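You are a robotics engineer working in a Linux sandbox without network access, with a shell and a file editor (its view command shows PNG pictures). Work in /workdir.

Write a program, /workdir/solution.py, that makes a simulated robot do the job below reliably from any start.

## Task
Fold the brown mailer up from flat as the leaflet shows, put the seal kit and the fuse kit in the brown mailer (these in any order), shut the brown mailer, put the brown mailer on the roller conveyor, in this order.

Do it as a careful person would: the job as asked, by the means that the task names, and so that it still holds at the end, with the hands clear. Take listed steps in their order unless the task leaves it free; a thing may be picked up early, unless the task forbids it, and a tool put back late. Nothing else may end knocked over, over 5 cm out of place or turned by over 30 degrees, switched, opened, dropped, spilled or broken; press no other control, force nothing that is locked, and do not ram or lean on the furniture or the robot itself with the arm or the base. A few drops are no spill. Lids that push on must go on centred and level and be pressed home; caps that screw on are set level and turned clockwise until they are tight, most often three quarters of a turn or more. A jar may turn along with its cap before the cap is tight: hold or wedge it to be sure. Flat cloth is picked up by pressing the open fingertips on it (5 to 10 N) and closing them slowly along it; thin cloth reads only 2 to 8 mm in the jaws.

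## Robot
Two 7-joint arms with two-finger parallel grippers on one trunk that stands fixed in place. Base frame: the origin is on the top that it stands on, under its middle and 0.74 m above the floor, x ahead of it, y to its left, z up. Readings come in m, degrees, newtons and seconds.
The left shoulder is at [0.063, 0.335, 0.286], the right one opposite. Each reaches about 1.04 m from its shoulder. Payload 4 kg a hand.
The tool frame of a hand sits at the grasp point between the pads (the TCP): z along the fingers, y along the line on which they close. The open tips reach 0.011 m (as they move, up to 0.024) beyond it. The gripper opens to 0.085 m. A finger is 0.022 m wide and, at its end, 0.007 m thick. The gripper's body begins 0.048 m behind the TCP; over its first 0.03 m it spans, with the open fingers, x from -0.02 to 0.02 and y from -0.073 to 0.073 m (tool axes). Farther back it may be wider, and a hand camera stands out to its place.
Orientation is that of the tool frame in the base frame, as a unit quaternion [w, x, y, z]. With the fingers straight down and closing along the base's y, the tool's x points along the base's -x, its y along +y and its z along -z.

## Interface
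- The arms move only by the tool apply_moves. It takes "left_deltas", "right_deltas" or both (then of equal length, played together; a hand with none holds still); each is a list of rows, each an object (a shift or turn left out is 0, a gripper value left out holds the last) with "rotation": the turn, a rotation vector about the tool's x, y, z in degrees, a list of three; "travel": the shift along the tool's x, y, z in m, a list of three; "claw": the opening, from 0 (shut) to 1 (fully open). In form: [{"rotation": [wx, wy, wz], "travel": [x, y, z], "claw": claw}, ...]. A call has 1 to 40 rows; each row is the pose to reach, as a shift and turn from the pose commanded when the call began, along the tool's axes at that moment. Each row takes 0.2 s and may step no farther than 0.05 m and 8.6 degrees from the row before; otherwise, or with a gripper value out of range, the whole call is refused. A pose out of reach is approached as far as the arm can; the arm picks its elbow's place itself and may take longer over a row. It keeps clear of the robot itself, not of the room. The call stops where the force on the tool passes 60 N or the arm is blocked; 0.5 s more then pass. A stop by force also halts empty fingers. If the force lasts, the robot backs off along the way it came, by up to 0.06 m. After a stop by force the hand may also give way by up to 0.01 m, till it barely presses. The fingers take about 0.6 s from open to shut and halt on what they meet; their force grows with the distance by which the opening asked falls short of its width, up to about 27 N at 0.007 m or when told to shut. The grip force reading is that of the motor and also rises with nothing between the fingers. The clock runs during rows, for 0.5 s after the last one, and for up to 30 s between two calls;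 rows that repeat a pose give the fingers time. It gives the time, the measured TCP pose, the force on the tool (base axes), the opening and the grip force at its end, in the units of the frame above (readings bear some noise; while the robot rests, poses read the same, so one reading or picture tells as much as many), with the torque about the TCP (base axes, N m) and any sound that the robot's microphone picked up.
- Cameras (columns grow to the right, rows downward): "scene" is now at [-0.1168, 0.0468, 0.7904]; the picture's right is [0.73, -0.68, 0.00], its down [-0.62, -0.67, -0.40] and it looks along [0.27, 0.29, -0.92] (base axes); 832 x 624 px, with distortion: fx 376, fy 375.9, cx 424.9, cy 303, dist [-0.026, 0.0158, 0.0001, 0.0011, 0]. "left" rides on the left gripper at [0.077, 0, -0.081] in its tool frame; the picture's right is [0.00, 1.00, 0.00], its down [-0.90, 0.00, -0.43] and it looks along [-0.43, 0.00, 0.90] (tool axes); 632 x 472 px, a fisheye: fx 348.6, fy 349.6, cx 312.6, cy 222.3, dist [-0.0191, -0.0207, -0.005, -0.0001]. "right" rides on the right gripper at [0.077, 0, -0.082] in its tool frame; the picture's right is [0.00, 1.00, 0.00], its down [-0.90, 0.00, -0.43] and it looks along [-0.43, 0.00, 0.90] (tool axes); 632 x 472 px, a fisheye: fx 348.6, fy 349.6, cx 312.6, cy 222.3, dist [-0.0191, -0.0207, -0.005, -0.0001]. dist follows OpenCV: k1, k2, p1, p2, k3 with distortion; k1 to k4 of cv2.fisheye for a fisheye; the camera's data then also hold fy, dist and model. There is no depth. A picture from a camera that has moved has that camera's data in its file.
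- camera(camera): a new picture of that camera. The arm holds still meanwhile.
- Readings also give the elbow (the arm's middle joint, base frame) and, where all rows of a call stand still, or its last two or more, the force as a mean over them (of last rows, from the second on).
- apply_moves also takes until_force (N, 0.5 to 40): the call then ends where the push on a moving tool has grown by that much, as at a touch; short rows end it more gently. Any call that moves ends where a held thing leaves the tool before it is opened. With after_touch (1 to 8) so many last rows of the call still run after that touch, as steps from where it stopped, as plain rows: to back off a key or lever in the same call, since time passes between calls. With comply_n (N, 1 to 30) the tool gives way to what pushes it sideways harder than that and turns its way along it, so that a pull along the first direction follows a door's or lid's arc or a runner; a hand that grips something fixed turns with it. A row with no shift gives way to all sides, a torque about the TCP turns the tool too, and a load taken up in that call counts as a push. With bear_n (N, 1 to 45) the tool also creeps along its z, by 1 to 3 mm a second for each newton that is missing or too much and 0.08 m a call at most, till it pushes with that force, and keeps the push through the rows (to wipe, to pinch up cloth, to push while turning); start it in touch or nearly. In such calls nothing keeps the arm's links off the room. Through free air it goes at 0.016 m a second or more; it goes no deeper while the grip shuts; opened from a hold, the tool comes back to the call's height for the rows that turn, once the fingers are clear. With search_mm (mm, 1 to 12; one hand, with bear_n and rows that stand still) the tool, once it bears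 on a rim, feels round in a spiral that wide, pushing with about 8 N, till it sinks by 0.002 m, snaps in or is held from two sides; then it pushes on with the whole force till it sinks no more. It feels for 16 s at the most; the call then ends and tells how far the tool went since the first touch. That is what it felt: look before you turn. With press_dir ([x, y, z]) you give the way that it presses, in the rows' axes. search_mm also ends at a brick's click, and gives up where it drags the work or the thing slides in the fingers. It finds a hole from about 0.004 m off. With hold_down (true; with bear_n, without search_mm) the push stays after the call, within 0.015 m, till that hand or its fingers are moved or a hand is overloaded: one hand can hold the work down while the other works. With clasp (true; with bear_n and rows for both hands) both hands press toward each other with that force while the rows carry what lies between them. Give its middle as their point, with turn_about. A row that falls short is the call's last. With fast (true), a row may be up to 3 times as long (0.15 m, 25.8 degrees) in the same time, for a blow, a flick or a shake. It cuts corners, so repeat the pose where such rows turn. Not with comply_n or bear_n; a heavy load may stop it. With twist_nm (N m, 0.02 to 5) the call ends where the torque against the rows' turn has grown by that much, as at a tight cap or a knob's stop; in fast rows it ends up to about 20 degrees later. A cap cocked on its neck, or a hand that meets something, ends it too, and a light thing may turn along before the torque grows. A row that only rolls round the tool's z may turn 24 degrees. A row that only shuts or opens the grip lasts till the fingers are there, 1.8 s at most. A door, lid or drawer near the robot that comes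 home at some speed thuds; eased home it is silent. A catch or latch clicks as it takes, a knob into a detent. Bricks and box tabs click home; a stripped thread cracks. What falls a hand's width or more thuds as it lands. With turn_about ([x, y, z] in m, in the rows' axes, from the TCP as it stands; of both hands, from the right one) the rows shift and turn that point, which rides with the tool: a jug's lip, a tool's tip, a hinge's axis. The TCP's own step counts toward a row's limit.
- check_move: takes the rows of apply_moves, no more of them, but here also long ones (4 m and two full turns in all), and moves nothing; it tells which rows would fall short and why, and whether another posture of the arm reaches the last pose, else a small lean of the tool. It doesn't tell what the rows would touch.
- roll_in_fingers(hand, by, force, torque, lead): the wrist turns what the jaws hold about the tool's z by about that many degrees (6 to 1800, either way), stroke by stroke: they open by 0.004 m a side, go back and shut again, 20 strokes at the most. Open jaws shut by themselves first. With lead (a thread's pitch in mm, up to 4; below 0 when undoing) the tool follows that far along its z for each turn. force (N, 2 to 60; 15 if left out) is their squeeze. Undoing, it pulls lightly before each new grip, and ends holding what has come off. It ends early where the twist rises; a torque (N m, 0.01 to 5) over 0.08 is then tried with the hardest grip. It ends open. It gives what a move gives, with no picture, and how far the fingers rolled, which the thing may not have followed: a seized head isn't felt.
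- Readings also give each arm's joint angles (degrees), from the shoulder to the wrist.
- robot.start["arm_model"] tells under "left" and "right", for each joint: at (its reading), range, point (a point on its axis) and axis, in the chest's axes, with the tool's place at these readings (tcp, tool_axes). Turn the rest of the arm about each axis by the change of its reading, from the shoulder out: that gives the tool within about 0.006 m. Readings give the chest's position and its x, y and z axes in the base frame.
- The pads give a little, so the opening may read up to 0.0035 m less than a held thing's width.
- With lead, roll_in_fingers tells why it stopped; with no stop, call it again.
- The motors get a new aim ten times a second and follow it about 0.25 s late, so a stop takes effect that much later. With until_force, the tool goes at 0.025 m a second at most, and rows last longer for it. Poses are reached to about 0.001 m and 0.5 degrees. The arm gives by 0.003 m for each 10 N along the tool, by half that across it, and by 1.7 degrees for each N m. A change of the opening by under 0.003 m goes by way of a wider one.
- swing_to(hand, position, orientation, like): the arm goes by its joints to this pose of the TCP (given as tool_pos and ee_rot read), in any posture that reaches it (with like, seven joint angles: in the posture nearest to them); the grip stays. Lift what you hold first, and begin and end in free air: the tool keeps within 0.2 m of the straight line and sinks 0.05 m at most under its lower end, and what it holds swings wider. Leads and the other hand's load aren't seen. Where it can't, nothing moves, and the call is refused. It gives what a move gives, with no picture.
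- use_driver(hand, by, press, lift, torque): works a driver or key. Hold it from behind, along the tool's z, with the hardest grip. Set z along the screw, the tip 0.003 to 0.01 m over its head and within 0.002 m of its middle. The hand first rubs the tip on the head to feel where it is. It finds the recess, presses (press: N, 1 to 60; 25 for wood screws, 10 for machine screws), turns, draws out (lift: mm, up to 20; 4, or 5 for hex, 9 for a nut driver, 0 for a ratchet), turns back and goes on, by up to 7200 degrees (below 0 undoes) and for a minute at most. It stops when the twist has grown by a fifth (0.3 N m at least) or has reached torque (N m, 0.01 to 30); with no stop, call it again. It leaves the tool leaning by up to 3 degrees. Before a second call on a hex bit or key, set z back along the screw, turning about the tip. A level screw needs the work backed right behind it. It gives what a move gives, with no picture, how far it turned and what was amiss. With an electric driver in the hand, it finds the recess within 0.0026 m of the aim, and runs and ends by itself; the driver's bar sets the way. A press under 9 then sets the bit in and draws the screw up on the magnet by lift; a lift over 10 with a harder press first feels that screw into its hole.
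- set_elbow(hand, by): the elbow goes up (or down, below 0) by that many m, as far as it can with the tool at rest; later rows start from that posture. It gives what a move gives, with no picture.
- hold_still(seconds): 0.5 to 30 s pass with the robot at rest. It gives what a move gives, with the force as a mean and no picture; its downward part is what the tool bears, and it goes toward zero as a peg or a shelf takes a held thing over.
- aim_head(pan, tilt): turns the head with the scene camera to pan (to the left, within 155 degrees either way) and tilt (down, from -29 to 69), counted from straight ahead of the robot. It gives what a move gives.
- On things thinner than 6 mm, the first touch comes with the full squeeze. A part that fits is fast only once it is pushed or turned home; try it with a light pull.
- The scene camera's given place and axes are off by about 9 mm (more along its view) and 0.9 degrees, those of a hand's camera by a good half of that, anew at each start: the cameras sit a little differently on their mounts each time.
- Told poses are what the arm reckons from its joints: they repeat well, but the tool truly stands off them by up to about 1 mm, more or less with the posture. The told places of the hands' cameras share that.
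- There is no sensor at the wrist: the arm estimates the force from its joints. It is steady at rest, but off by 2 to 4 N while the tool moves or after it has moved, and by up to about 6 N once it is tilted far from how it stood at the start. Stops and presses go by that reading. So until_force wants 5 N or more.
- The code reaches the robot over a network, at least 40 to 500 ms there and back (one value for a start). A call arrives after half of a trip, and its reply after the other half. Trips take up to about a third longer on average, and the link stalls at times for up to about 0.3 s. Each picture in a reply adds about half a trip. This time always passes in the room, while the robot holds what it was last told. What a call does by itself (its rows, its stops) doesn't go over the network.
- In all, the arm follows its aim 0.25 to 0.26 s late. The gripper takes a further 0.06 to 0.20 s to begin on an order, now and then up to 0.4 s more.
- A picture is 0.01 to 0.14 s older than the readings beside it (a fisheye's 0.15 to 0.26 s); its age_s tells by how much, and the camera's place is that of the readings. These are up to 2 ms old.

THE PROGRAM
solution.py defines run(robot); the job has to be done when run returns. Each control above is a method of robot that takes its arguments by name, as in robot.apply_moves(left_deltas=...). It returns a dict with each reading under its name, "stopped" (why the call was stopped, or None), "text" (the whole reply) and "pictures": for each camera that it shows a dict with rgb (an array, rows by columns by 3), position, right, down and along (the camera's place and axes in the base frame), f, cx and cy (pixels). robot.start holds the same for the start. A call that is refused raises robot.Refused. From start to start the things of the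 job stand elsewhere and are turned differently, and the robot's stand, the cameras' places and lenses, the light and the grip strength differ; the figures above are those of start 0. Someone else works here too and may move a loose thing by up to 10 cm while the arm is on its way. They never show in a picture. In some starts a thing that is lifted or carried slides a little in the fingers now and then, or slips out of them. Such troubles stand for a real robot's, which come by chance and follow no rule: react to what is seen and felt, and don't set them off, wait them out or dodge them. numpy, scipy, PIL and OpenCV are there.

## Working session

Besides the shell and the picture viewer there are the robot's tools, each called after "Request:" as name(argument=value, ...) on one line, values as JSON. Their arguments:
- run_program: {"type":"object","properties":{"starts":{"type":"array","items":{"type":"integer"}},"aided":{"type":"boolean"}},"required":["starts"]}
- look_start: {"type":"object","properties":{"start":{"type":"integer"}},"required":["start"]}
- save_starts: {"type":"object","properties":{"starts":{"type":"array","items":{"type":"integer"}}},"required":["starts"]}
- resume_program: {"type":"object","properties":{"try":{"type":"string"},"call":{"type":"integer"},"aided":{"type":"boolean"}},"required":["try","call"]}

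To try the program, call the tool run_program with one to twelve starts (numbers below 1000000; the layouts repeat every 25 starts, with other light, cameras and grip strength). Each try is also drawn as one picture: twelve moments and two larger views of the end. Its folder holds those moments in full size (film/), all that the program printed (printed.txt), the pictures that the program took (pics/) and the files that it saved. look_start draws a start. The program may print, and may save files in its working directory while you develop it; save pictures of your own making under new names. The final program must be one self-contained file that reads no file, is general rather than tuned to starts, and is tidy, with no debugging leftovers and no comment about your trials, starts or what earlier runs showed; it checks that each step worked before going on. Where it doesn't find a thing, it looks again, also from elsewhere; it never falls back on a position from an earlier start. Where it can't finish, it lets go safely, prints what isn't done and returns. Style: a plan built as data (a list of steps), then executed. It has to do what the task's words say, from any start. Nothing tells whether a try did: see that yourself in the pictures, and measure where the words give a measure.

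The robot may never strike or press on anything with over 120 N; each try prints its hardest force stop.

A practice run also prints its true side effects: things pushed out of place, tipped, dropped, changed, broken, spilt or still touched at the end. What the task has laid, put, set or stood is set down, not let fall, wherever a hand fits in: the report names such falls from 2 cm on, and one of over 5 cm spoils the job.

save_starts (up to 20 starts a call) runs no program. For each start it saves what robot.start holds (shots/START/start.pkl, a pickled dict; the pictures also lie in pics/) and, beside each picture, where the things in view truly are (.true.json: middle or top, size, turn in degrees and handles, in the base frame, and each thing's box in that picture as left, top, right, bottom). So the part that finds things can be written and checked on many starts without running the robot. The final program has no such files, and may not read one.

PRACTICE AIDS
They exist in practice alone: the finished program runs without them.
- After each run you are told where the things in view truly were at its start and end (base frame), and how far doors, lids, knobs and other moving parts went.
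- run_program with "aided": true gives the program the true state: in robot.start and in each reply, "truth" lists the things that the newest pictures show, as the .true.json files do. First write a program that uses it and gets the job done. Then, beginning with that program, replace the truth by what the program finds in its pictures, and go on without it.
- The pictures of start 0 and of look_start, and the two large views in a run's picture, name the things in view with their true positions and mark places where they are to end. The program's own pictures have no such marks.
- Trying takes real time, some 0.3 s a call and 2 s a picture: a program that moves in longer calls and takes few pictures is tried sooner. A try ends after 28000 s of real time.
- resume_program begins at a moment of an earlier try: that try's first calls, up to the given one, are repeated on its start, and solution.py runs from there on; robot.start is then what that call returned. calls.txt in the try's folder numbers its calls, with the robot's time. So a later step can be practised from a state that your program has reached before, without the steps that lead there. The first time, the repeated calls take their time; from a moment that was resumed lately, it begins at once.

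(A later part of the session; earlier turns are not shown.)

Request:
run_program(starts=[46,32,45,12,2,44], aided=true)

```text
start 46: the program ran to its end; ended at 1407 s after 614 calls; force stops 0; side effects: none; picture: runs/040_start46/film.png
truly, at the start (base frame, m): brown mailer middle [0.232, 0.156, 0.002], turned 60.0 degrees; seal kit middle [0.171, -0.124, 0.009], turned 174.0 degrees; brown mailer inside top [0.229, 0.158, 0.003], turned 60.0 degrees; fuse kit middle [0.259, -0.268, 0.009], turned -109.0 degrees; roller conveyor top [0.135, 0.575, 0.05], turned 90.0 degrees; first dispatch roller middle [0.337, 0.575, 0.038], turned to 0.0 degrees (shut 0.0, open 360.0); second dispatch roller middle [0.306, 0.575, 0.038], turned to 0.0 degrees (shut 0.0, open 360.0); third dispatch roller middle [0.275, 0.575, 0.038], turned to 0.0 degrees (shut 0.0, open 360.0); fourth dispatch roller middle [0.244, 0.575, 0.038], turned to 0.0 degrees (shut 0.0, open 360.0); brown mailer front wall middle [0.304, 0.114, 0.002], turned to 0.0 degrees (shut 90.0, open 0.0); brown mailer left front ear middle [0.248, 0.02, 0.002], turned to -0.0 degrees (shut 90.0, open 0.0); fifth dispatch roller middle [0.213, 0.575, 0.038], turned to 0.0 degrees (shut 0.0, open 360.0); brown mailer right front ear middle [0.358, 0.208, 0.002], turned to -0.0 degrees (shut 90.0, open 0.0); brown mailer right inner wall middle [0.325, 0.314, 0.002], turned to 0.0 degrees (shut 90.0, open 0.0); brown mailer left outer wall middle [0.173, 0.054, 0.002], turned to -0.0 degrees (shut 90.0, open 0.0); sixth dispatch roller middle [0.182, 0.575, 0.038], turned to 0.0 degrees (shut 0.0, open 360.0)
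truly, at the end (base frame, m): brown mailer right wall top middle [0.183, 0.489, 0.111], turned to 88.3 degrees (shut 90.0, open 0.0); brown mailer back wall middle [0.237, 0.574, 0.081], turned to 91.3 degrees (shut 90.0, open 0.0); brown mailer lid middle [0.184, 0.575, 0.11], turned to 89.3 degrees (shut 90.0, open 0.0); brown mailer right lid wing middle [0.183, 0.499, 0.088], turned to 94.9 degrees (shut 90.0, open 0.0); brown mailer right outer wall middle [0.183, 0.486, 0.081], turned to 89.5 degrees (shut 90.0, open 0.0); first dispatch roller middle [0.337, 0.575, 0.038], turned to 0.0 degrees (shut 0.0, open 360.0); second dispatch roller middle [0.306, 0.575, 0.038], turned to 0.0 degrees (shut 0.0, open 360.0); third dispatch roller middle [0.275, 0.575, 0.038], turned to 0.0 degrees (shut 0.0, open 360.0); fourth dispatch roller middle [0.244, 0.575, 0.038], turned to 0.0 degrees (shut 0.0, open 360.0); brown mailer left wall top middle [0.185, 0.66, 0.111], turned to 87.3 degrees (shut 90.0, open 0.0); fifth dispatch roller middle [0.213, 0.575, 0.038], turned to -0.6 degrees (shut 0.0, open 360.0); brown mailer left inner wall middle [0.185, 0.656, 0.082], turned to 92.0 degrees (shut 90.0, open 0.0); brown mailer front wall middle [0.129, 0.575, 0.081], turned to 87.2 degrees (shut 90.0, open 0.0); brown mailer left outer wall middle [0.185, 0.663, 0.081], turned to 89.5 degrees (shut 90.0, open 0.0); sixth dispatch roller middle [0.182, 0.575, 0.038], turned to 1.0 degrees (shut 0.0, open 360.0); seventh dispatch roller middle [0.151, 0.575, 0.038], turned to 1.1 degrees (shut 0.0, open 360.0)
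truly, parts that move: first dispatch roller turns from 0 (shut) to 360 (open) degrees: 0 at the start, 0 to 0 on the way, 0 at the end; second dispatch roller turns from 0 (shut) to 360 (open) degrees: 0 at the start, 0 to 0 on the way, 0 at the end; third dispatch roller turns from 0 (shut) to 360 (open) degrees: 0 at the start, 0 to 0 on the way, 0 at the end; fourth dispatch roller turns from 0 (shut) to 360 (open) degrees: 0 at the start, 0 to 0 on the way, 0 at the end; brown mailer front wall turns from 90 (shut) to 0 (open) degrees: 0 at the start, 0 to 152 on the way, 87.2 at the end; brown mailer left front ear turns from 90 (shut) to 0 (open) degrees: -0 at the start, -49.5 to 153.1 on the way, 89.4 at the end; fifth dispatch roller turns from 0 (shut) to 360 (open) degrees: 0 at the start, -0.6 to 0 on the way, -0.6 at the end; brown mailer right front ear turns from 90 (shut) to 0 (open) degrees: -0 at the start, -49.5 to 153.7 on the way, 89.5 at the end
The mailer is folded, packed, shut and on the conveyor.

start 32: the program ran to its end; ended at 1436 s after 612 calls; force stops 0; side effects: none; picture: runs/040_start32/film.png
truly, at the start (base frame, m): brown mailer middle [0.228, 0.272, 0.002], turned 55.0 degrees; seal kit middle [0.286, -0.132, 0.009], turned -98.0 degrees; brown mailer inside top [0.224, 0.274, 0.003], turned 55.0 degrees; fuse kit middle [0.061, -0.151, 0.009], turned -14.0 degrees; roller conveyor top [0.085, 0.625, 0.05], turned 90.0 degrees; brown mailer right inner wall middle [0.333, 0.421, 0.002], turned to 0.0 degrees (shut 90.0, open 0.0); brown mailer right wall top middle [0.315, 0.395, 0.002], turned to 0.0 degrees (shut 90.0, open 0.0); first dispatch roller middle [0.287, 0.625, 0.038], turned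 to 0.0 degrees (shut 0.0, open 360.0); brown mailer right outer wall middle [0.296, 0.368, 0.002], turned to -0.0 degrees (shut 90.0, open 0.0); brown mailer right front ear middle [0.357, 0.313, 0.002], turned to -0.0 degrees (shut 90.0, open 0.0); second dispatch roller middle [0.256, 0.625, 0.038], turned to 0.0 degrees (shut 0.0, open 360.0); brown mailer right back ear middle [0.223, 0.408, 0.002], turned to 0.0 degrees (shut 90.0, open 0.0); third dispatch roller middle [0.225, 0.625, 0.038], turned to 0.0 degrees (shut 0.0, open 360.0); fourth dispatch roller middle [0.194, 0.625, 0.038], turned to 0.0 degrees (shut 0.0, open 360.0); brown mailer left front ear middle [0.232, 0.135, 0.002], turned to -0.0 degrees (shut 90.0, open 0.0); fifth dispatch roller middle [0.163, 0.625, 0.038], turned to 0.0 degrees (shut 0.0, open 360.0)
truly, at the end (base frame, m): brown mailer middle [0.196, 0.001, 0.002], turned -90.0 degrees; seal kit middle [0.166, -0.263, 0.009], turned -180.0 degrees; brown mailer inside top [0.2, 0.001, 0.003], turned -90.0 degrees; fuse kit middle [0.098, -0.349, 0.009], turned 0.0 degrees; roller conveyor top [0.085, 0.625, 0.05], turned 90.0 degrees; first dispatch roller middle [0.287, 0.625, 0.038], turned to 0.0 degrees (shut 0.0, open 360.0); second dispatch roller middle [0.256, 0.625, 0.038], turned to 0.0 degrees (shut 0.0, open 360.0); third dispatch roller middle [0.225, 0.625, 0.038], turned to 0.0 degrees (shut 0.0, open 360.0); fourth dispatch roller middle [0.194, 0.625, 0.038], turned to 0.0 degrees (shut 0.0, open 360.0); fifth dispatch roller middle [0.163, 0.625, 0.038], turned to 0.0 degrees (shut 0.0, open 360.0); sixth dispatch roller middle [0.132, 0.625, 0.038], turned to 0.0 degrees (shut 0.0, open 360.0); seventh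 dispatch roller middle [0.101, 0.625, 0.038], turned to 0.0 degrees (shut 0.0, open 360.0)
truly, parts that move: brown mailer right inner wall turns from 90 (shut) to 0 (open) degrees: 0 at the start, 0 to 107.8 on the way, 86.6 at the end; brown mailer right wall top turns from 90 (shut) to 0 (open) degrees: 0 at the start, 0 to 95.2 on the way, 92.7 at the end; first dispatch roller turns from 0 (shut) to 360 (open) degrees: 0 at the start, 0 to 0 on the way, 0 at the end; brown mailer right outer wall turns from 90 (shut) to 0 (open) degrees: -0 at the start, -0 to 90 on the way, 89.5 at the end; brown mailer right front ear turns from 90 (shut) to 0 (open) degrees: -0 at the start, -50 to 148.8 on the way, 89.5 at the end; second dispatch roller turns from 0 (shut) to 360 (open) degrees: 0 at the start, 0 to 0 on the way, 0 at the end; brown mailer right back ear turns from 90 (shut) to 0 (open) degrees: 0 at the start, -72.2 to 153.4 on the way, 89.4 at the end; third dispatch roller turns from 0 (shut) to 360 (open) degrees: 0 at the start, 0 to 0 on the way, 0 at the end
Could not raise the front wall: the fingers did not meet the blank.
Could not put the fuse kit in the mailer: the fuse kit is not between the fingers.
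Could not put the fuse kit in the mailer: the fuse kit is not to be seen.
Could not put the fuse kit in the mailer: the fuse kit is not to be seen.
Stopped: could not put the fuse kit in the mailer. Not done: put the fuse kit in the mailer; put the seal kit in the mailer; shut the mailer; put the mailer on the conveyor.

start 45: the program ran to its end; ended at 1593 s after 640 calls; force stops 0; side effects: none; picture: runs/040_start45/film.png
truly, at the start (base frame, m): brown mailer middle [0.114, 0.156, 0.002], turned 112.0 degrees; seal kit middle [0.174, -0.165, 0.009], turned -53.0 degrees; brown mailer inside top [0.11, 0.154, 0.003], turned 112.0 degrees; fuse kit middle [0.012, -0.108, 0.009], turned -163.0 degrees; roller conveyor top [-0.015, 0.575, 0.05], turned 90.0 degrees; brown mailer left front ear middle [0.231, 0.087, 0.002], turned to -0.0 degrees (shut 90.0, open 0.0); first dispatch roller middle [0.187, 0.575, 0.038], turned to 0.0 degrees (shut 0.0, open 360.0); brown mailer left inner wall middle [0.183, -0.014, 0.002], turned to 0.0 degrees (shut 90.0, open 0.0); brown mailer left wall top middle [0.171, 0.016, 0.002], turned to 0.0 degrees (shut 90.0, open 0.0); second dispatch roller middle [0.156, 0.575, 0.038], turned to 0.0 degrees (shut 0.0, open 360.0); brown mailer left outer wall middle [0.159, 0.047, 0.002], turned to -0.0 degrees (shut 90.0, open 0.0); brown mailer front wall middle [0.191, 0.187, 0.002], turned to 0.0 degrees (shut 90.0, open 0.0); third dispatch roller middle [0.125, 0.575, 0.038], turned to 0.0 degrees (shut 0.0, open 360.0); fourth dispatch roller middle [0.094, 0.575, 0.038], turned to 0.0 degrees (shut 0.0, open 360.0); brown mailer left back ear middle [0.079, 0.024, 0.002], turned to 0.0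 degrees (shut 90.0, open 0.0); fifth dispatch roller middle [0.063, 0.575, 0.038], turned to 0.0 degrees (shut 0.0, open 360.0)
truly, at the end (base frame, m): roller conveyor top [-0.015, 0.575, 0.05], turned 90.0 degrees; brown mailer right wall top middle [0.119, 0.49, 0.111], turned to 81.0 degrees (shut 90.0, open 0.0); brown mailer back wall middle [0.173, 0.575, 0.081], turned to 91.3 degrees (shut 90.0, open 0.0); brown mailer lid middle [0.12, 0.575, 0.109], turned to 90.5 degrees (shut 90.0, open 0.0); brown mailer right outer wall middle [0.119, 0.487, 0.081], turned to 89.6 degrees (shut 90.0, open 0.0); first dispatch roller middle [0.187, 0.575, 0.038], turned to 0.0 degrees (shut 0.0, open 360.0); second dispatch roller middle [0.156, 0.575, 0.038], turned to -8.6 degrees (shut 0.0, open 360.0); brown mailer left wall top middle [0.121, 0.661, 0.111], turned to 84.8 degrees (shut 90.0, open 0.0); third dispatch roller middle [0.125, 0.575, 0.038], turned to -6.1 degrees (shut 0.0, open 360.0); brown mailer left inner wall middle [0.121, 0.657, 0.082], turned to 94.5 degrees (shut 90.0, open 0.0); brown mailer left outer wall middle [0.121, 0.664, 0.081], turned to 89.6 degrees (shut 90.0, open 0.0); brown mailer tuck flap middle [0.068, 0.576, 0.081], turned to 89.0 degrees (shut 90.0, open 0.0); brown mailer front wall middle [0.065, 0.576, 0.081], turned to 88.0 degrees (shut 90.0, open 0.0); fourth dispatch roller middle [0.094, 0.575, 0.038], turned to -3.6 degrees (shut 0.0, open 360.0); fifth dispatch roller middle [0.063, 0.575, 0.038], turned to 0.0 degrees (shut 0.0, open 360.0)
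truly, parts that move: brown mailer left front ear turns from 90 (shut) to 0 (open) degrees: -0 at the start, -54.8 to 152.7 on the way, 89.5 at the end; first dispatch roller turns from 0 (shut) to 360 (open) degrees: 0 at the start, 0 to 0 on the way, 0 at the end; brown mailer left inner wall turns from 90 (shut) to 0 (open) degrees: 0 at the start, 0 to 108.9 on the way, 94.5 at the end; brown mailer left wall top turns from 90 (shut) to 0 (open) degrees: 0 at the start, 0 to 94.6 on the way, 84.8 at the end; second dispatch roller turns from 0 (shut) to 360 (open) degrees: 0 at the start, -8.6 to 0 on the way, -8.6 at the end; brown mailer left outer wall turns from 90 (shut) to 0 (open) degrees: -0 at the start, -0 to 90.4 on the way, 89.6 at the end; brown mailer front wall turns from 90 (shut) to 0 (open) degrees: 0 at the start, 0 to 153.7 on the way, 88 at the end; third dispatch roller turns from 0 (shut) to 360 (open) degrees: 0 at the start, -6.1 to 0 on the way, -6.1 at the end
The mailer is folded, packed, shut and on the conveyor.

start 12: the program ran to its end; ended at 1552 s after 627 calls; force stops 0; side effects: none; picture: runs/040_start12/film.png
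truly, at the start (base frame, m): brown mailer middle [0.085, 0.165, 0.002], turned 122.0 degrees; seal kit middle [0.143, -0.224, 0.009], turned 117.0 degrees; brown mailer inside top [0.082, 0.163, 0.003], turned 122.0 degrees; fuse kit middle [0.191, -0.096, 0.009], turned 31.0 degrees; roller conveyor top [0.035, 0.575, 0.05], turned 90.0 degrees; first dispatch roller middle [0.237, 0.575, 0.038], turned to 0.0 degrees (shut 0.0, open 360.0); second dispatch roller middle [0.206, 0.575, 0.038], turned to 0.0 degrees (shut 0.0, open 360.0); third dispatch roller middle [0.175, 0.575, 0.038], turned to 0.0 degrees (shut 0.0, open 360.0); brown mailer left front ear middle [0.212, 0.116, 0.002], turned to -0.0 degrees (shut 90.0, open 0.0); brown mailer left inner wall middle [0.182, 0.009, 0.002], turned to 0.0 degrees (shut 90.0, open 0.0); brown mailer left wall top middle [0.165, 0.036, 0.002], turned to 0.0 degrees (shut 90.0, open 0.0); fourth dispatch roller middle [0.144, 0.575, 0.038], turned to 0.0 degrees (shut 0.0, open 360.0); brown mailer left outer wall middle [0.147, 0.064, 0.002], turned to -0.0 degrees (shut 90.0, open 0.0); fifth dispatch roller middle [0.113, 0.575, 0.038], turned to 0.0 degrees (shut 0.0, open 360.0); brown mailer front wall middle [0.156, 0.209, 0.002], turned to 0.0 degrees (shut 90.0, open 0.0); sixth dispatch roller middle [0.082, 0.575, 0.038], turned to 0.0 degrees (shut 0.0, open 360.0)
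truly, at the end (base frame, m): brown mailer middle [0.212, 0.006, 0.002], turned -81.0 degrees; fuse kit middle [0.217, 0.009, 0.012], turned 9.0 degrees; roller conveyor top [0.035, 0.575, 0.05], turned 90.0 degrees; first dispatch roller middle [0.237, 0.575, 0.038], turned to 0.0 degrees (shut 0.0, open 360.0); second dispatch roller middle [0.206, 0.575, 0.038], turned to 0.0 degrees (shut 0.0, open 360.0); third dispatch roller middle [0.175, 0.575, 0.038], turned to 0.0 degrees (shut 0.0, open 360.0); fourth dispatch roller middle [0.144, 0.575, 0.038], turned to 0.0 degrees (shut 0.0, open 360.0); fifth dispatch roller middle [0.113, 0.575, 0.038], turned to 0.0 degrees (shut 0.0, open 360.0); sixth dispatch roller middle [0.082, 0.575, 0.038], turned to 0.0 degrees (shut 0.0, open 360.0)
truly, parts that move: first dispatch roller turns from 0 (shut) to 360 (open) degrees: 0 at the start, 0 to 0 on the way, 0 at the end; second dispatch roller turns from 0 (shut) to 360 (open) degrees: 0 at the start, 0 to 0 on the way, 0 at the end; third dispatch roller turns from 0 (shut) to 360 (open) degrees: 0 at the start, 0 to 0 on the way, 0 at the end; brown mailer left front ear turns from 90 (shut) to 0 (open) degrees: -0 at the start, -56.6 to 151 on the way, 89.5 at the end; brown mailer left inner wall turns from 90 (shut) to 0 (open) degrees: 0 at the start, 0 to 109.1 on the way, 86.7 at the end; brown mailer left wall top turns from 90 (shut) to 0 (open) degrees: 0 at the start, 0 to 95.8 on the way, 92.6 at the end; fourth dispatch roller turns from 0 (shut) to 360 (open) degrees: 0 at the start, 0 to 0 on the way, 0 at the end; brown mailer left outer wall turns from 90 (shut) to 0 (open) degrees: -0 at the start, -0 to 90 on the way, 89.5 at the end
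Could not shut the mailer: these folds are not as they should be: ['lid'].
Could not shut the mailer: the mailer is not where it was.
Could not shut the mailer: the fingers came down on the front wall.
Stopped: could not shut the mailer. Not done: shut the mailer; put the mailer on the conveyor.

start 2: the program ran to its end; ended at 765 s after 307 calls; force stops 0; side effects: none; picture: runs/040_start2/film.png
truly, at the start (base frame, m): brown mailer middle [0.007, -0.169, 0.002], turned -101.0 degrees; seal kit middle [0.086, 0.112, 0.009], turned -26.0 degrees; brown mailer inside top [0.011, -0.169, 0.003], turned -101.0 degrees; fuse kit middle [0.235, 0.134, 0.009], turned -106.0 degrees; roller conveyor top [0.165, -0.575, 0.05], turned -90.0 degrees; leaflet middle [0.442, -0.133, 0.133], turned -93.0 degrees; fourteenth dispatch roller middle [0.366, -0.575, 0.038], turned to 0.0 degrees (shut 0.0, open 360.0); thirteenth dispatch roller middle [0.335, -0.575, 0.038], turned to 0.0 degrees (shut 0.0, open 360.0); twelfth dispatch roller middle [0.304, -0.575, 0.038], turned to 0.0 degrees (shut 0.0, open 360.0); eleventh dispatch roller middle [0.273, -0.575, 0.038], turned to 0.0 degrees (shut 0.0, open 360.0); tenth dispatch roller middle [0.242, -0.575, 0.038], turned to 0.0 degrees (shut 0.0, open 360.0); ninth dispatch roller middle [0.211, -0.575, 0.038], turned to 0.0 degrees (shut 0.0, open 360.0); eighth dispatch roller middle [0.18, -0.575, 0.038], turned to 0.0 degrees (shut 0.0, open 360.0); seventh dispatch roller middle [0.149, -0.575, 0.038], turned to 0.0 degrees (shut 0.0, open 360.0); sixth dispatch roller middle [0.118, -0.575, 0.038], turned to 0.0 degrees (shut 0.0, open 360.0); brown mailer tuck flap middle [0.246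, -0.216, 0.002], turned to -0.0 degrees (shut 90.0, open 0.0)
truly, at the end (base frame, m): brown mailer middle [0.038, 0.117, 0.002], turned 11.0 degrees; seal kit middle [0.579, 0.199, 0.009], turned -90.0 degrees; brown mailer inside top [0.037, 0.121, 0.003], turned 11.0 degrees; fuse kit middle [0.579, 0.325, 0.009], turned -90.0 degrees; roller conveyor top [0.165, -0.575, 0.05], turned -90.0 degrees; fourteenth dispatch roller middle [0.366, -0.575, 0.038], turned to 0.0 degrees (shut 0.0, open 360.0); thirteenth dispatch roller middle [0.335, -0.575, 0.038], turned to 0.0 degrees (shut 0.0, open 360.0); twelfth dispatch roller middle [0.304, -0.575, 0.038], turned to 0.0 degrees (shut 0.0, open 360.0); eleventh dispatch roller middle [0.273, -0.575, 0.038], turned to 0.0 degrees (shut 0.0, open 360.0); tenth dispatch roller middle [0.242, -0.575, 0.038], turned to 0.0 degrees (shut 0.0, open 360.0); ninth dispatch roller middle [0.211, -0.575, 0.038], turned to 0.0 degrees (shut 0.0, open 360.0); eighth dispatch roller middle [0.18, -0.575, 0.038], turned to 0.0 degrees (shut 0.0, open 360.0); seventh dispatch roller middle [0.149, -0.575, 0.038], turned to 0.0 degrees (shut 0.0, open 360.0); sixth dispatch roller middle [0.118, -0.575, 0.038], turned to 0.0 degrees (shut 0.0, open 360.0); fifth dispatch roller middle [0.087, -0.575, 0.038], turned to 0.0 degrees (shut 0.0, open 360.0); leaflet middle [0.442, -0.133, 0.133], turned -93.0 degrees
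truly, parts that move: fourteenth dispatch roller turns from 0 (shut) to 360 (open) degrees: 0 at the start, 0 to 0 on the way, 0 at the end; thirteenth dispatch roller turns from 0 (shut) to 360 (open) degrees: 0 at the start, 0 to 0 on the way, 0 at the end; twelfth dispatch roller turns from 0 (shut) to 360 (open) degrees: 0 at the start, 0 to 0 on the way, 0 at the end; eleventh dispatch roller turns from 0 (shut) to 360 (open) degrees: 0 at the start, 0 to 0 on the way, 0 at the end; tenth dispatch roller turns from 0 (shut) to 360 (open) degrees: 0 at the start, 0 to 0 on the way, 0 at the end; ninth dispatch roller turns from 0 (shut) to 360 (open) degrees: 0 at the start, 0 to 0 on the way, 0 at the end; eighth dispatch roller turns from 0 (shut) to 360 (open) degrees: 0 at the start, 0 to 0 on the way, 0 at the end; seventh dispatch roller turns from 0 (shut) to 360 (open) degrees: 0 at the start, 0 to 0 on the way, 0 at the end
Could not turn the blank: the blank did not turn far enough.
Could not turn the blank: the blank did not turn far enough.
Could not turn the blank: the blank did not turn far enough.
Could not turn the blank: the blank did not turn far enough.
Could not turn the blank: the right hand did not get where it was sent.
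Stopped: could not turn the blank. Not done: turn the blank; turn the blank; raise the front wall; raise the back wall; fold in the ears of one end; fold in the ears of one end; roll in the wall of one end; roll in the wall of one end; bend the tuck flap; bend a wing of the lid; bend a wing of the lid; put the fuse kit in the mailer; put the seal kit in the mailer; shut the mailer; put the mailer on the conveyor.

start 44: the program ran to its end; ended at 739 s after 326 calls; force stops 0; side effects: none; picture: runs/040_start44/film.png
truly, at the start (base frame, m): brown mailer middle [0.049, -0.164, 0.002], turned -79.0 degrees; seal kit middle [-0.004, 0.151, 0.009], turned 118.0 degrees; brown mailer inside top [0.053, -0.163, 0.003], turned -79.0 degrees; fuse kit middle [0.161, 0.064, 0.009], turned 106.0 degrees; roller conveyor top [0.165, -0.575, 0.05], turned -90.0 degrees; fourteenth dispatch roller middle [0.366, -0.575, 0.038], turned to 0.0 degrees (shut 0.0, open 360.0); thirteenth dispatch roller middle [0.335, -0.575, 0.038], turned to 0.0 degrees (shut 0.0, open 360.0); twelfth dispatch roller middle [0.304, -0.575, 0.038], turned to 0.0 degrees (shut 0.0, open 360.0); eleventh dispatch roller middle [0.273, -0.575, 0.038], turned to 0.0 degrees (shut 0.0, open 360.0); leaflet middle [0.475, -0.188, 0.133], turned -95.0 degrees; tenth dispatch roller middle [0.242, -0.575, 0.038], turned to 0.0 degrees (shut 0.0, open 360.0); ninth dispatch roller middle [0.211, -0.575, 0.038], turned to 0.0 degrees (shut 0.0, open 360.0); brown mailer tuck flap middle [0.287, -0.116, 0.002], turned to -0.0 degrees (shut 90.0, open 0.0); eighth dispatch roller middle [0.18, -0.575, 0.038], turned to 0.0 degrees (shut 0.0, open 360.0); brown mailer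 left lid wing middle [0.192, -0.034, 0.002], turned to 0.0 degrees (shut 90.0, open 0.0); brown mailer lid middle [0.211, -0.131, 0.002], turned to -0.0 degrees (shut 90.0, open 0.0)
truly, at the end (base frame, m): brown mailer middle [0.008, 0.05, 0.002], turned 0.0 degrees; seal kit middle [0.581, 0.199, 0.009], turned 90.0 degrees; brown mailer inside top [0.008, 0.054, 0.003], turned 0.0 degrees; fuse kit middle [0.58, 0.324, 0.009], turned 90.0 degrees; roller conveyor top [0.165, -0.575, 0.05], turned -90.0 degrees; fourteenth dispatch roller middle [0.366, -0.575, 0.038], turned to 0.0 degrees (shut 0.0, open 360.0); thirteenth dispatch roller middle [0.335, -0.575, 0.038], turned to 0.0 degrees (shut 0.0, open 360.0); twelfth dispatch roller middle [0.304, -0.575, 0.038], turned to 0.0 degrees (shut 0.0, open 360.0); eleventh dispatch roller middle [0.273, -0.575, 0.038], turned to 0.0 degrees (shut 0.0, open 360.0); tenth dispatch roller middle [0.242, -0.575, 0.038], turned to 0.0 degrees (shut 0.0, open 360.0); ninth dispatch roller middle [0.211, -0.575, 0.038], turned to 0.0 degrees (shut 0.0, open 360.0); eighth dispatch roller middle [0.18, -0.575, 0.038], turned to 0.0 degrees (shut 0.0, open 360.0); seventh dispatch roller middle [0.149, -0.575, 0.038], turned to 0.0 degrees (shut 0.0, open 360.0); leaflet middle [0.475, -0.188, 0.133], turned -95.0 degrees; sixth dispatch roller middle [0.118, -0.575, 0.038], turned to 0.0 degrees (shut 0.0, open 360.0); fifth dispatch roller middle [0.087, -0.575, 0.038], turned to 0.0 degrees (shut 0.0, open 360.0)
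truly, parts that move: fourteenth dispatch roller turns from 0 (shut) to 360 (open) degrees: 0 at the start, 0 to 0 on the way, 0 at the end; thirteenth dispatch roller turns from 0 (shut) to 360 (open) degrees: 0 at the start, 0 to 0 on the way, 0 at the end; twelfth dispatch roller turns from 0 (shut) to 360 (open) degrees: 0 at the start, 0 to 0 on the way, 0 at the end; eleventh dispatch roller turns from 0 (shut) to 360 (open) degrees: 0 at the start, 0 to 0 on the way, 0 at the end; tenth dispatch roller turns from 0 (shut) to 360 (open) degrees: 0 at the start, 0 to 0 on the way, 0 at the end; ninth dispatch roller turns from 0 (shut) to 360 (open) degrees: 0 at the start, 0 to 0 on the way, 0 at the end; brown mailer tuck flap turns from 90 (shut) to 0 (open) degrees: -0 at the start, -0 to 0.3 on the way, 0.2 at the end; eighth dispatch roller turns from 0 (shut) to 360 (open) degrees: 0 at the start, 0 to 0 on the way, 0 at the end
Could not turn the blank: the blank did not turn far enough.
Could not turn the blank: the blank did not turn far enough.
Could not turn the blank: the blank did not turn far enough.
Could not turn the blank: the blank did not turn far enough.
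Could not turn the blank: the right hand did not get where it was sent.
Stopped: could not turn the blank. Not done: turn the blank; turn the blank; raise the front wall; raise the back wall; fold in the ears of one end; fold in the ears of one end; roll in the wall of one end; roll in the wall of one end; bend the tuck flap; bend a wing of the lid; bend a wing of the lid; put the fuse kit in the mailer; put the seal kit in the mailer; shut the mailer; put the mailer on the conveyor.
```

```bash
cd /workdir
grep -v '   #' runs/040_start46/log.txt | cut -c1-190 | tail -n +12
```

```text
   147 == #73 put the seal kit aside  
   163   kit left seal kit (0.170 -0.124 173.4) e(-1.1 -0.2 -0.6)
   180   kit left seal kit (0.165 -0.263 -0.3) e(-1.4 -0.3 -0.3)
   193 == #96 raise the front wall ('left',) 
   193   find (0.231 0.156 59.6) e(-0.7 -0.3 -0.4)  cpu0.2
   217   find (0.212 0.138 58.7) e(-1.2 0.4 -0.3)  cpu0.2
   227   confirm (165, 0) (175, 1) e(-1.2 0.4 -0.1)
   239   confirm (161, 0) (58, 18) e(-1.2 0.4 -0.0)
   259   edge felt 1.3 mm
   303   find (0.211 0.141 58.7) e(-0.9 -0.1 -0.3) front=92/90 fe+=-27/-26 fe-=-28/-26 cpu0.4
   303 == #144 raise the back wall ('left',) 
   303   find (0.211 0.141 58.6) e(-0.9 -0.1 -0.4)  cpu0.2
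   313   confirm (235, 0) (128, 0) e(-0.9 -0.1 -0.1)
   343   find (0.191 -0.000 -46.1) e(-0.8 0.6 -0.1)  cpu0.2
   356   confirm (225, 1) (248, 0) e(-0.8 0.6 0.1)
   367   confirm (212, 2) (112, 0) e(-0.8 0.6 0.1)
   388   edge felt 0.5 mm
   450   find (0.191 -0.000 -46.2) e(-0.2 1.5 -0.2) back=90/90 lid=-40/-40 be+=-39/-41 be-=-41/-41 cpu0.5
   450 == #199 fold in the ears of one end ('right', 1) 
   450   find (0.191 -0.001 -46.2) e(-0.2 1.5 -0.2)  cpu0.2
   463   confirm (281, 0) (110, 0) e(-0.2 1.5 -0.1)
   475   confirm (279, 0) (51, 0) e(-0.2 1.5 -0.1)
   537   find (0.192 -0.001 -46.3) e(-0.3 0.8 -0.3) front=91/85 fe+=86/87 be+=86/85 cpu0.4
   537 == #232 fold in the ears of one end ('left', -1) 
   537   find (0.192 -0.001 -46.3) e(-0.3 0.6 -0.3) front=91/85 cpu0.2
   547   confirm (212, 0) (97, 29) e(-0.3 0.6 0.0)
   569   find (0.188 -0.001 -134.1) e(-0.4 1.1 -0.1)  cpu0.2
   580   confirm (294, 0) (125, 0) e(-0.4 1.1 0.3)
   592   confirm (278, 0) (62, 0) e(-0.4 0.1 0.2)
   653   find (0.188 0.000 -134.0) e(-0.1 0.3 -0.0) front=91/86 fe-=90/87 be-=86/85 cpu0.4
   653 == #279 roll in the wall of one end ('left', -1) 
   653   find (0.188 0.000 -134.1) e(-0.2 0.3 -0.1) front=91/86 cpu0.2
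   665   confirm (236, 0) (122, 10) e(-0.2 0.3 -0.0)
   677   confirm (251, 0) (75, 8) e(-0.2 0.3 -0.0)
   699   edge felt -0.6 mm
   742   heard click, click latch_side:965<fold_side:985
   773   find (0.187 0.001 -134.1) e(-0.6 0.4 -0.1) front=91/86 o-=89/90 r-=88/87 i-=91/92 cpu0.4
   773 == #332 roll in the wall of one end ('right', 1) 
   773   find (0.188 0.001 -134.1) e(-0.4 0.3 -0.1) front=91/86 cpu0.2
   784   confirm (199, 0) (109, 0) e(-0.4 0.3 0.1)
   809   find (0.189 0.001 -46.5) e(-0.8 0.6 -0.5)  cpu0.2
   821   confirm (219, 0) (113, 0) e(-0.8 0.6 -0.0)
   832   confirm (211, 0) (75, 0) e(-0.8 0.6 -0.1)
   854   edge felt -1.6 mm
   900   heard click, click latch_side:966<fold_side:985
   928   find (0.189 0.000 -46.2) e(-0.6 1.3 -0.2) o+=89/90 r+=88/88 i+=91/91 cpu0.5
   928 == #399 bend the tuck flap ('right', -1) 
   928   find (0.189 0.000 -46.2) e(-0.6 1.4 -0.2)  cpu0.3
   938   confirm (284, 2) (136, 0) e(-0.6 1.4 -0.0)
   958   find (0.201 0.000 -90.1) e(0.0 1.5 -0.1) be-=85/89 cpu0.2
   966   confirm (276, 0) (269, 4) e(0.0 1.5 -0.1)
  1007   find (0.200 0.000 -90.0) e(0.5 1.1 0.0) be-=85/89 tuck=81/75 cpu0.3
  1007 == #439 bend a wing of the lid ('right', 1) 
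  1007   find (0.199 -0.000 -89.9) e(0.4 0.9 0.1) be-=85/89 tuck=81/75 cpu0.2
  1021   confirm (221, 0) (111, 0) e(0.4 0.9 0.1)
  1033   confirm (222, 0) (45, 0) e(2.4 0.9 -0.1)
  1080   find (0.196 -0.001 -89.7) e(0.1 0.4 0.3) fe+=85/90 be+=85/89 be-=84/89 tuck=80/74 w+=100/95 cpu0.5
  1080 == #470 bend a wing of the lid ('left', -1) 
  1080   find (0.196 -0.001 -89.6) e(-0.1 0.2 0.4) fe+=85/90 be+=85/89 be-=84/89 tuck=80/74 w+=100/95 cpu0.3
  1094   confirm (197, 0) (99, 4) e(-0.1 0.2 0.0)
  1106   confirm (200, 0) (47, 1) e(1.9 0.2 0.4)
  1154   find (0.194 -0.001 -89.9) e(-0.2 0.3 0.1) fe+=85/90 be+=85/89 be-=84/89 tuck=80/74 w+=100/95 w-=100/97 cpu0.3
  1154 == #501 put the fuse kit in the mailer  
  1154   find (0.194 -0.001 -89.8) e(-0.3 0.3 0.2) fe+=85/90 be+=85/89 be-=84/89 tuck=80/74 w+=100/95 cpu0.3
  1154   is_packed False
  1170   ! left hand out of reach, approa row 7 (row 7: the arm would meet the other arm; short by 0.004 m and 0.0 degrees) travel:319<move_kit:1231<pack_kit:1276
  1171   kit left fuse kit (0.175 -0.347 0.1) e(-0.4 -0.4 0.1)
  1203   is_packed True
  1203 == #525 put the seal kit in the mailer  
  1203   find (0.194 -0.001 -89.9) e(-0.3 0.4 0.1) fe+=85/90 be+=84/89 be-=83/89 tuck=80/74 w+=100/95 cpu0.2
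  1203   is_packed False
  1218   kit left seal kit (0.165 -0.263 -0.2) e(-1.2 -0.4 -0.2)
  1248   is_packed True
  1248 == #549 shut the mailer ('left', 1) 
  1248   find (0.194 -0.001 -89.8) e(-0.3 0.4 0.2) fe+=84/90 be+=84/89 be-=83/89 tuck=79/74 w+=100/95 cpu0.2
  1267   confirm (288, 0) (111, 1) e(-0.3 0.4 0.2)
  1279   confirm (288, 0) (79, 0) e(-0.3 0.4 0.2)
  1342   find (0.185 0.001 -85.4) e(0.3 0.4 -0.4) fe+=84/90 back=86/91 lid=92/90 be+=84/90 be-=83/90 tuck=80/90 w+=100/95 cpu0.5
  1342   BADFOLD tuck 80 90
  1342 == #591 put the mailer on the conveyor  
  1359   confirm (216, 0) (111, 0) e(0.3 0.4 -0.4)
  1406   is_on_conveyor True
  1406 END
```

View /workdir/runs/040_start46/film.png

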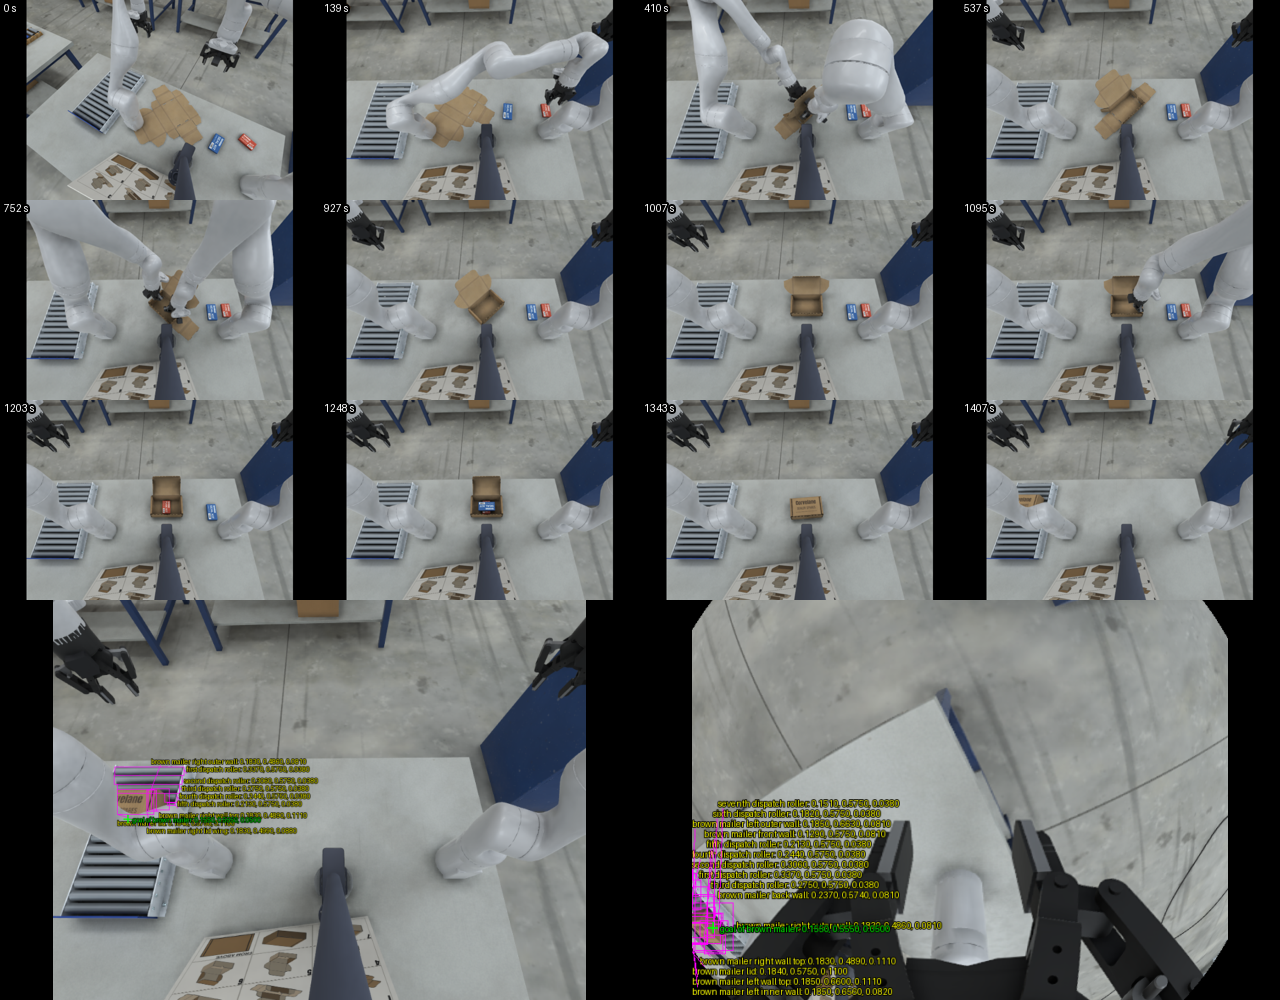

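```bash
cd /workdir; echo S32; grep -n -A22 'raise the front wall' runs/040_start32/log.txt | head -40 | cut -c1-170; grep -A40 'put the fuse kit in' runs/040_start32/log.txt | cut -c1-150 | head -50; echo; echo S12;  grep -A70 'shut the mailer' runs/040_start12/log.txt | cut -c1-200 | head -70
```

```text
S32
16:   206 == #96 raise the front wall ('left',) 
17-   206   find (0.227 0.272 55.0) e(-0.7 -0.2 -0.0)  cpu0.1
18-   219   EXPECT the fingers did not meet the blank drag_once:1107<drag:1120<bring:1186
19:   231 == #105 raise the front wall ('left',) AGAIN
20-   231   find (0.227 0.273 55.0) e(-0.7 0.7 0.0) front=0/0 fe+=0/0 fe-=0/0 cpu0.4
21-   251    #113 apply_ drag_once:1109<drag:1120<bring:1186 |  at(0.221 0.168 51.3)
22-   261   find (0.221 0.168 51.6) e(0.9 0.9 0.6)  cpu0.2
23-   276    #123 apply_ drag_once:1109<drag:1120<bring:1186 |  at(0.215 0.136 50.3)
24-   286   find (0.215 0.136 50.4) e(0.9 0.9 0.4)  cpu0.2
25-   297   confirm (181, 1) (179, 3) e(0.9 0.9 0.3)
26-   310   confirm (161, 0) (75, 12) e(0.9 0.9 0.2)
27-   334    #150 apply_ get_under:831<_under:1570<raise_front_wa |  front=8
28-   334   edge felt 2.1 mm
29-   338    #151 apply_ raise_front_wall:850 |  front=70
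30-   341    #152 apply_ raise_front_wall:852 |  fe+=-20 fe-=-20 front=145
31-   357    #153 hold_s wait:293<raise_front_wall:853 |  fe+=-50 fe-=-50 front=152 at(0.214 0.138 50.3)
32-   360    #154 apply_ raise_front_wall:854 |  fe+=-27 fe-=-27 front=91
33-   378   find (0.214 0.138 50.6) e(0.0 0.5 0.6) front=92/91 fe+=-28/-27 fe-=-28/-27 cpu0.4
34-   378 == #165 raise the back wall ('left',) 
35-   378   find (0.214 0.139 50.6) e(0.1 0.6 0.6)  cpu0.2
36-   389   confirm (224, 0) (121, 1) e(0.1 0.6 0.2)
37-   404    #174 apply_ slide:1170<bring:1186 |  at(0.200 0.003 -35.6)
38-   406    #175 apply_ slide:1170<bring:1186 |  at(0.189 0.000 -45.9)
39-   419   find (0.191 0.001 -45.7) e(2.1 1.1 0.3)  cpu0.2
40-   432   confirm (217, 1) (223, 1) e(2.1 1.1 0.3)
41-   445   confirm (201, 1) (79, 0) e(2.1 1.1 0.3)
  1280 == #522 put the fuse kit in the mailer  
  1280   find (0.199 0.001 -89.2) e(2.7 -0.0 0.8) fe+=85/90 back=82/87 lid=-40/-45 be+=84/89 be-=84/89 r-=88/92 r+=88/93 i+=91/87 tuck=81/75 w+=100/95
  1280   is_packed False
  1298   kit left fuse kit (0.175 -0.347 0.1) e(-0.6 0.3 0.1)
  1304   EXPECT the fuse kit is not between the fingers move_kit:1246<pack_kit:1276
  1321 == #542 put the fuse kit in the mailer  AGAIN
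  1321   find (0.199 0.001 -89.2) e(2.8 -0.1 0.8) fe+=85/90 back=82/87 lid=-40/-45 be+=84/89 be-=84/89 r-=88/92 r+=88/93 i+=91/87 tuck=81/75 w+=100/95
  1321   is_packed False
  1321   kit scene fuse kit None e?
  1340   kit left fuse kit None e?
  1356   kit right fuse kit None e?
  1368   kit left fuse kit None e?
  1378   kit right fuse kit None e?
  1378   EXPECT the fuse kit is not to be seen place_of:746<pack_kit:1274
  1378 == #577 put the fuse kit in the mailer  AGAIN
  1378   find (0.199 0.001 -89.2) e(2.6 -0.0 0.8) fe+=85/90 back=82/87 lid=-39/-45 be+=84/89 be-=83/89 r-=88/92 r+=88/93 i+=91/87 tuck=81/75 w+=100/95
  1378   is_packed False
  1378   kit scene fuse kit None e?
  1397   kit left fuse kit None e?
  1414   kit right fuse kit None e?
  1426   kit left fuse kit None e?
  1436   kit right fuse kit None e?
  1436   EXPECT the fuse kit is not to be seen place_of:746<pack_kit:1274
  1436 END

S12
  1400 == #560 shut the mailer ('left', 1) 
  1400   find (0.198 0.002 -89.4) e(2.4 0.7 0.6) fe+=84/90 fe-=84/89 be+=84/89 be-=84/89 r-=88/93 i-=91/87 r+=88/92 tuck=80/74 cpu0.2
  1421   confirm (315, 0) (83, 14) e(2.4 0.7 0.6)
  1433   confirm (310, 0) (53, 12) e(2.4 0.7 0.6)
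  1436    #576 apply_ shut_lid:1082 |  tuck=81
  1445    #577 apply_ shut_lid:1083 |  back=90 lid=45 tuck=74
  1446    #578 apply_ shut_lid:1083 |  lid=52
  1452    #581 apply_ shut_lid:1087 |  tuck=82
  1454    #582 apply_ shut_lid:1087 |  tuck=98
  1456    #583 apply_ shut_lid:1087 |  tuck=117
  1458    #584 apply_ shut_lid:1087 |  lid=54 tuck=114
  1460    #585 apply_ shut_lid:1087 |  lid=61 tuck=110
  1462    #586 apply_ shut_lid:1089 |  tuck=74
  1464    #587 apply_ shut_lid:1089 |  lid=74
  1465    #588 apply_ shut_lid:1089 |  lid=82 tuck=62 at(0.194 0.001 -89.3)
  1467    #589 apply_ shut_lid:1089 |  lid=85 tuck=42
  1478    #592 hold_s wait:293<shut_lid:1091 |  tuck=40
  1480    #593 apply_ shut_lid:1092 |  lid=53 tuck=60 at(0.191 0.002 -88.9)
  1501   find (0.194 0.003 -88.1) e(2.5 0.7 0.9) fe+=84/90 fe-=84/90 back=87/91 lid=60/53 be+=84/90 be-=84/89 r-=88/93 i-=91/87 r+=88/92 tuck=80/60 w-=100/96 cpu0.5
  1501   BADFOLD tuck 80 60
  1501   EXPECT these folds are not as they should be: ['lid'] 
  1501 == #602 shut the mailer ('left', 1) AGAIN
  1501   find (0.188 0.003 -88.2) e(-2.5 0.5 0.8) fe+=84/90 fe-=84/90 lid=58/53 be+=84/90 be-=84/89 r-=88/93 i-=91/87 r+=88/92 w-=100/96 cpu0.5
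  1514    #608 apply_ travel:319<slide:1165<bring:1186 |  lid=71 tuck=62
  1514    #610 camera view:633<confirm:694<_confirm:1548<slide |  at(0.204 0.006 -84.8)
  1514   EXPECT the mailer is not where it was confirm:695<_confirm:1548<slide:1166<bring:1186
  1514   confirm (84, 68) (38, 53) e(-15.5 -3.5 -3.4)
  1518    #611 apply_ release:343<withdraw:349 |  lid=53 at(0.207 0.006 -83.2)
  1526 == #614 shut the mailer ('left', 1) AGAIN
  1526   find (0.209 0.007 -82.2) e(1.9 1.5 0.8) fe+=84/90 fe-=84/90 lid=59/53 be+=84/90 be-=84/89 r-=88/93 i-=91/87 r+=88/92 w-=100/96 cpu0.5
  1537    #620 apply_ travel:319<slide:1165<bring:1186 |  lid=72
  1537    #622 camera view:633<confirm:694<_confirm:1548<slide |  at(0.210 0.007 -81.9)
  1537   EXPECT the mailer is not where it was confirm:695<_confirm:1548<slide:1166<bring:1186
  1537   FALSE ALARM
  1537   confirm (144, 67) (101, 10) e(-1.1 0.5 -0.3)
  1541    #623 apply_ slide:1167<bring:1186 |  lid=85 tuck=48
  1541   EXPECT the fingers came down on the front wall slide:1167<bring:1186
  1544    #624 apply_ release:343<withdraw:349 |  lid=53 tuck=60 at(0.212 0.006 -81.2)
  1552 END
```

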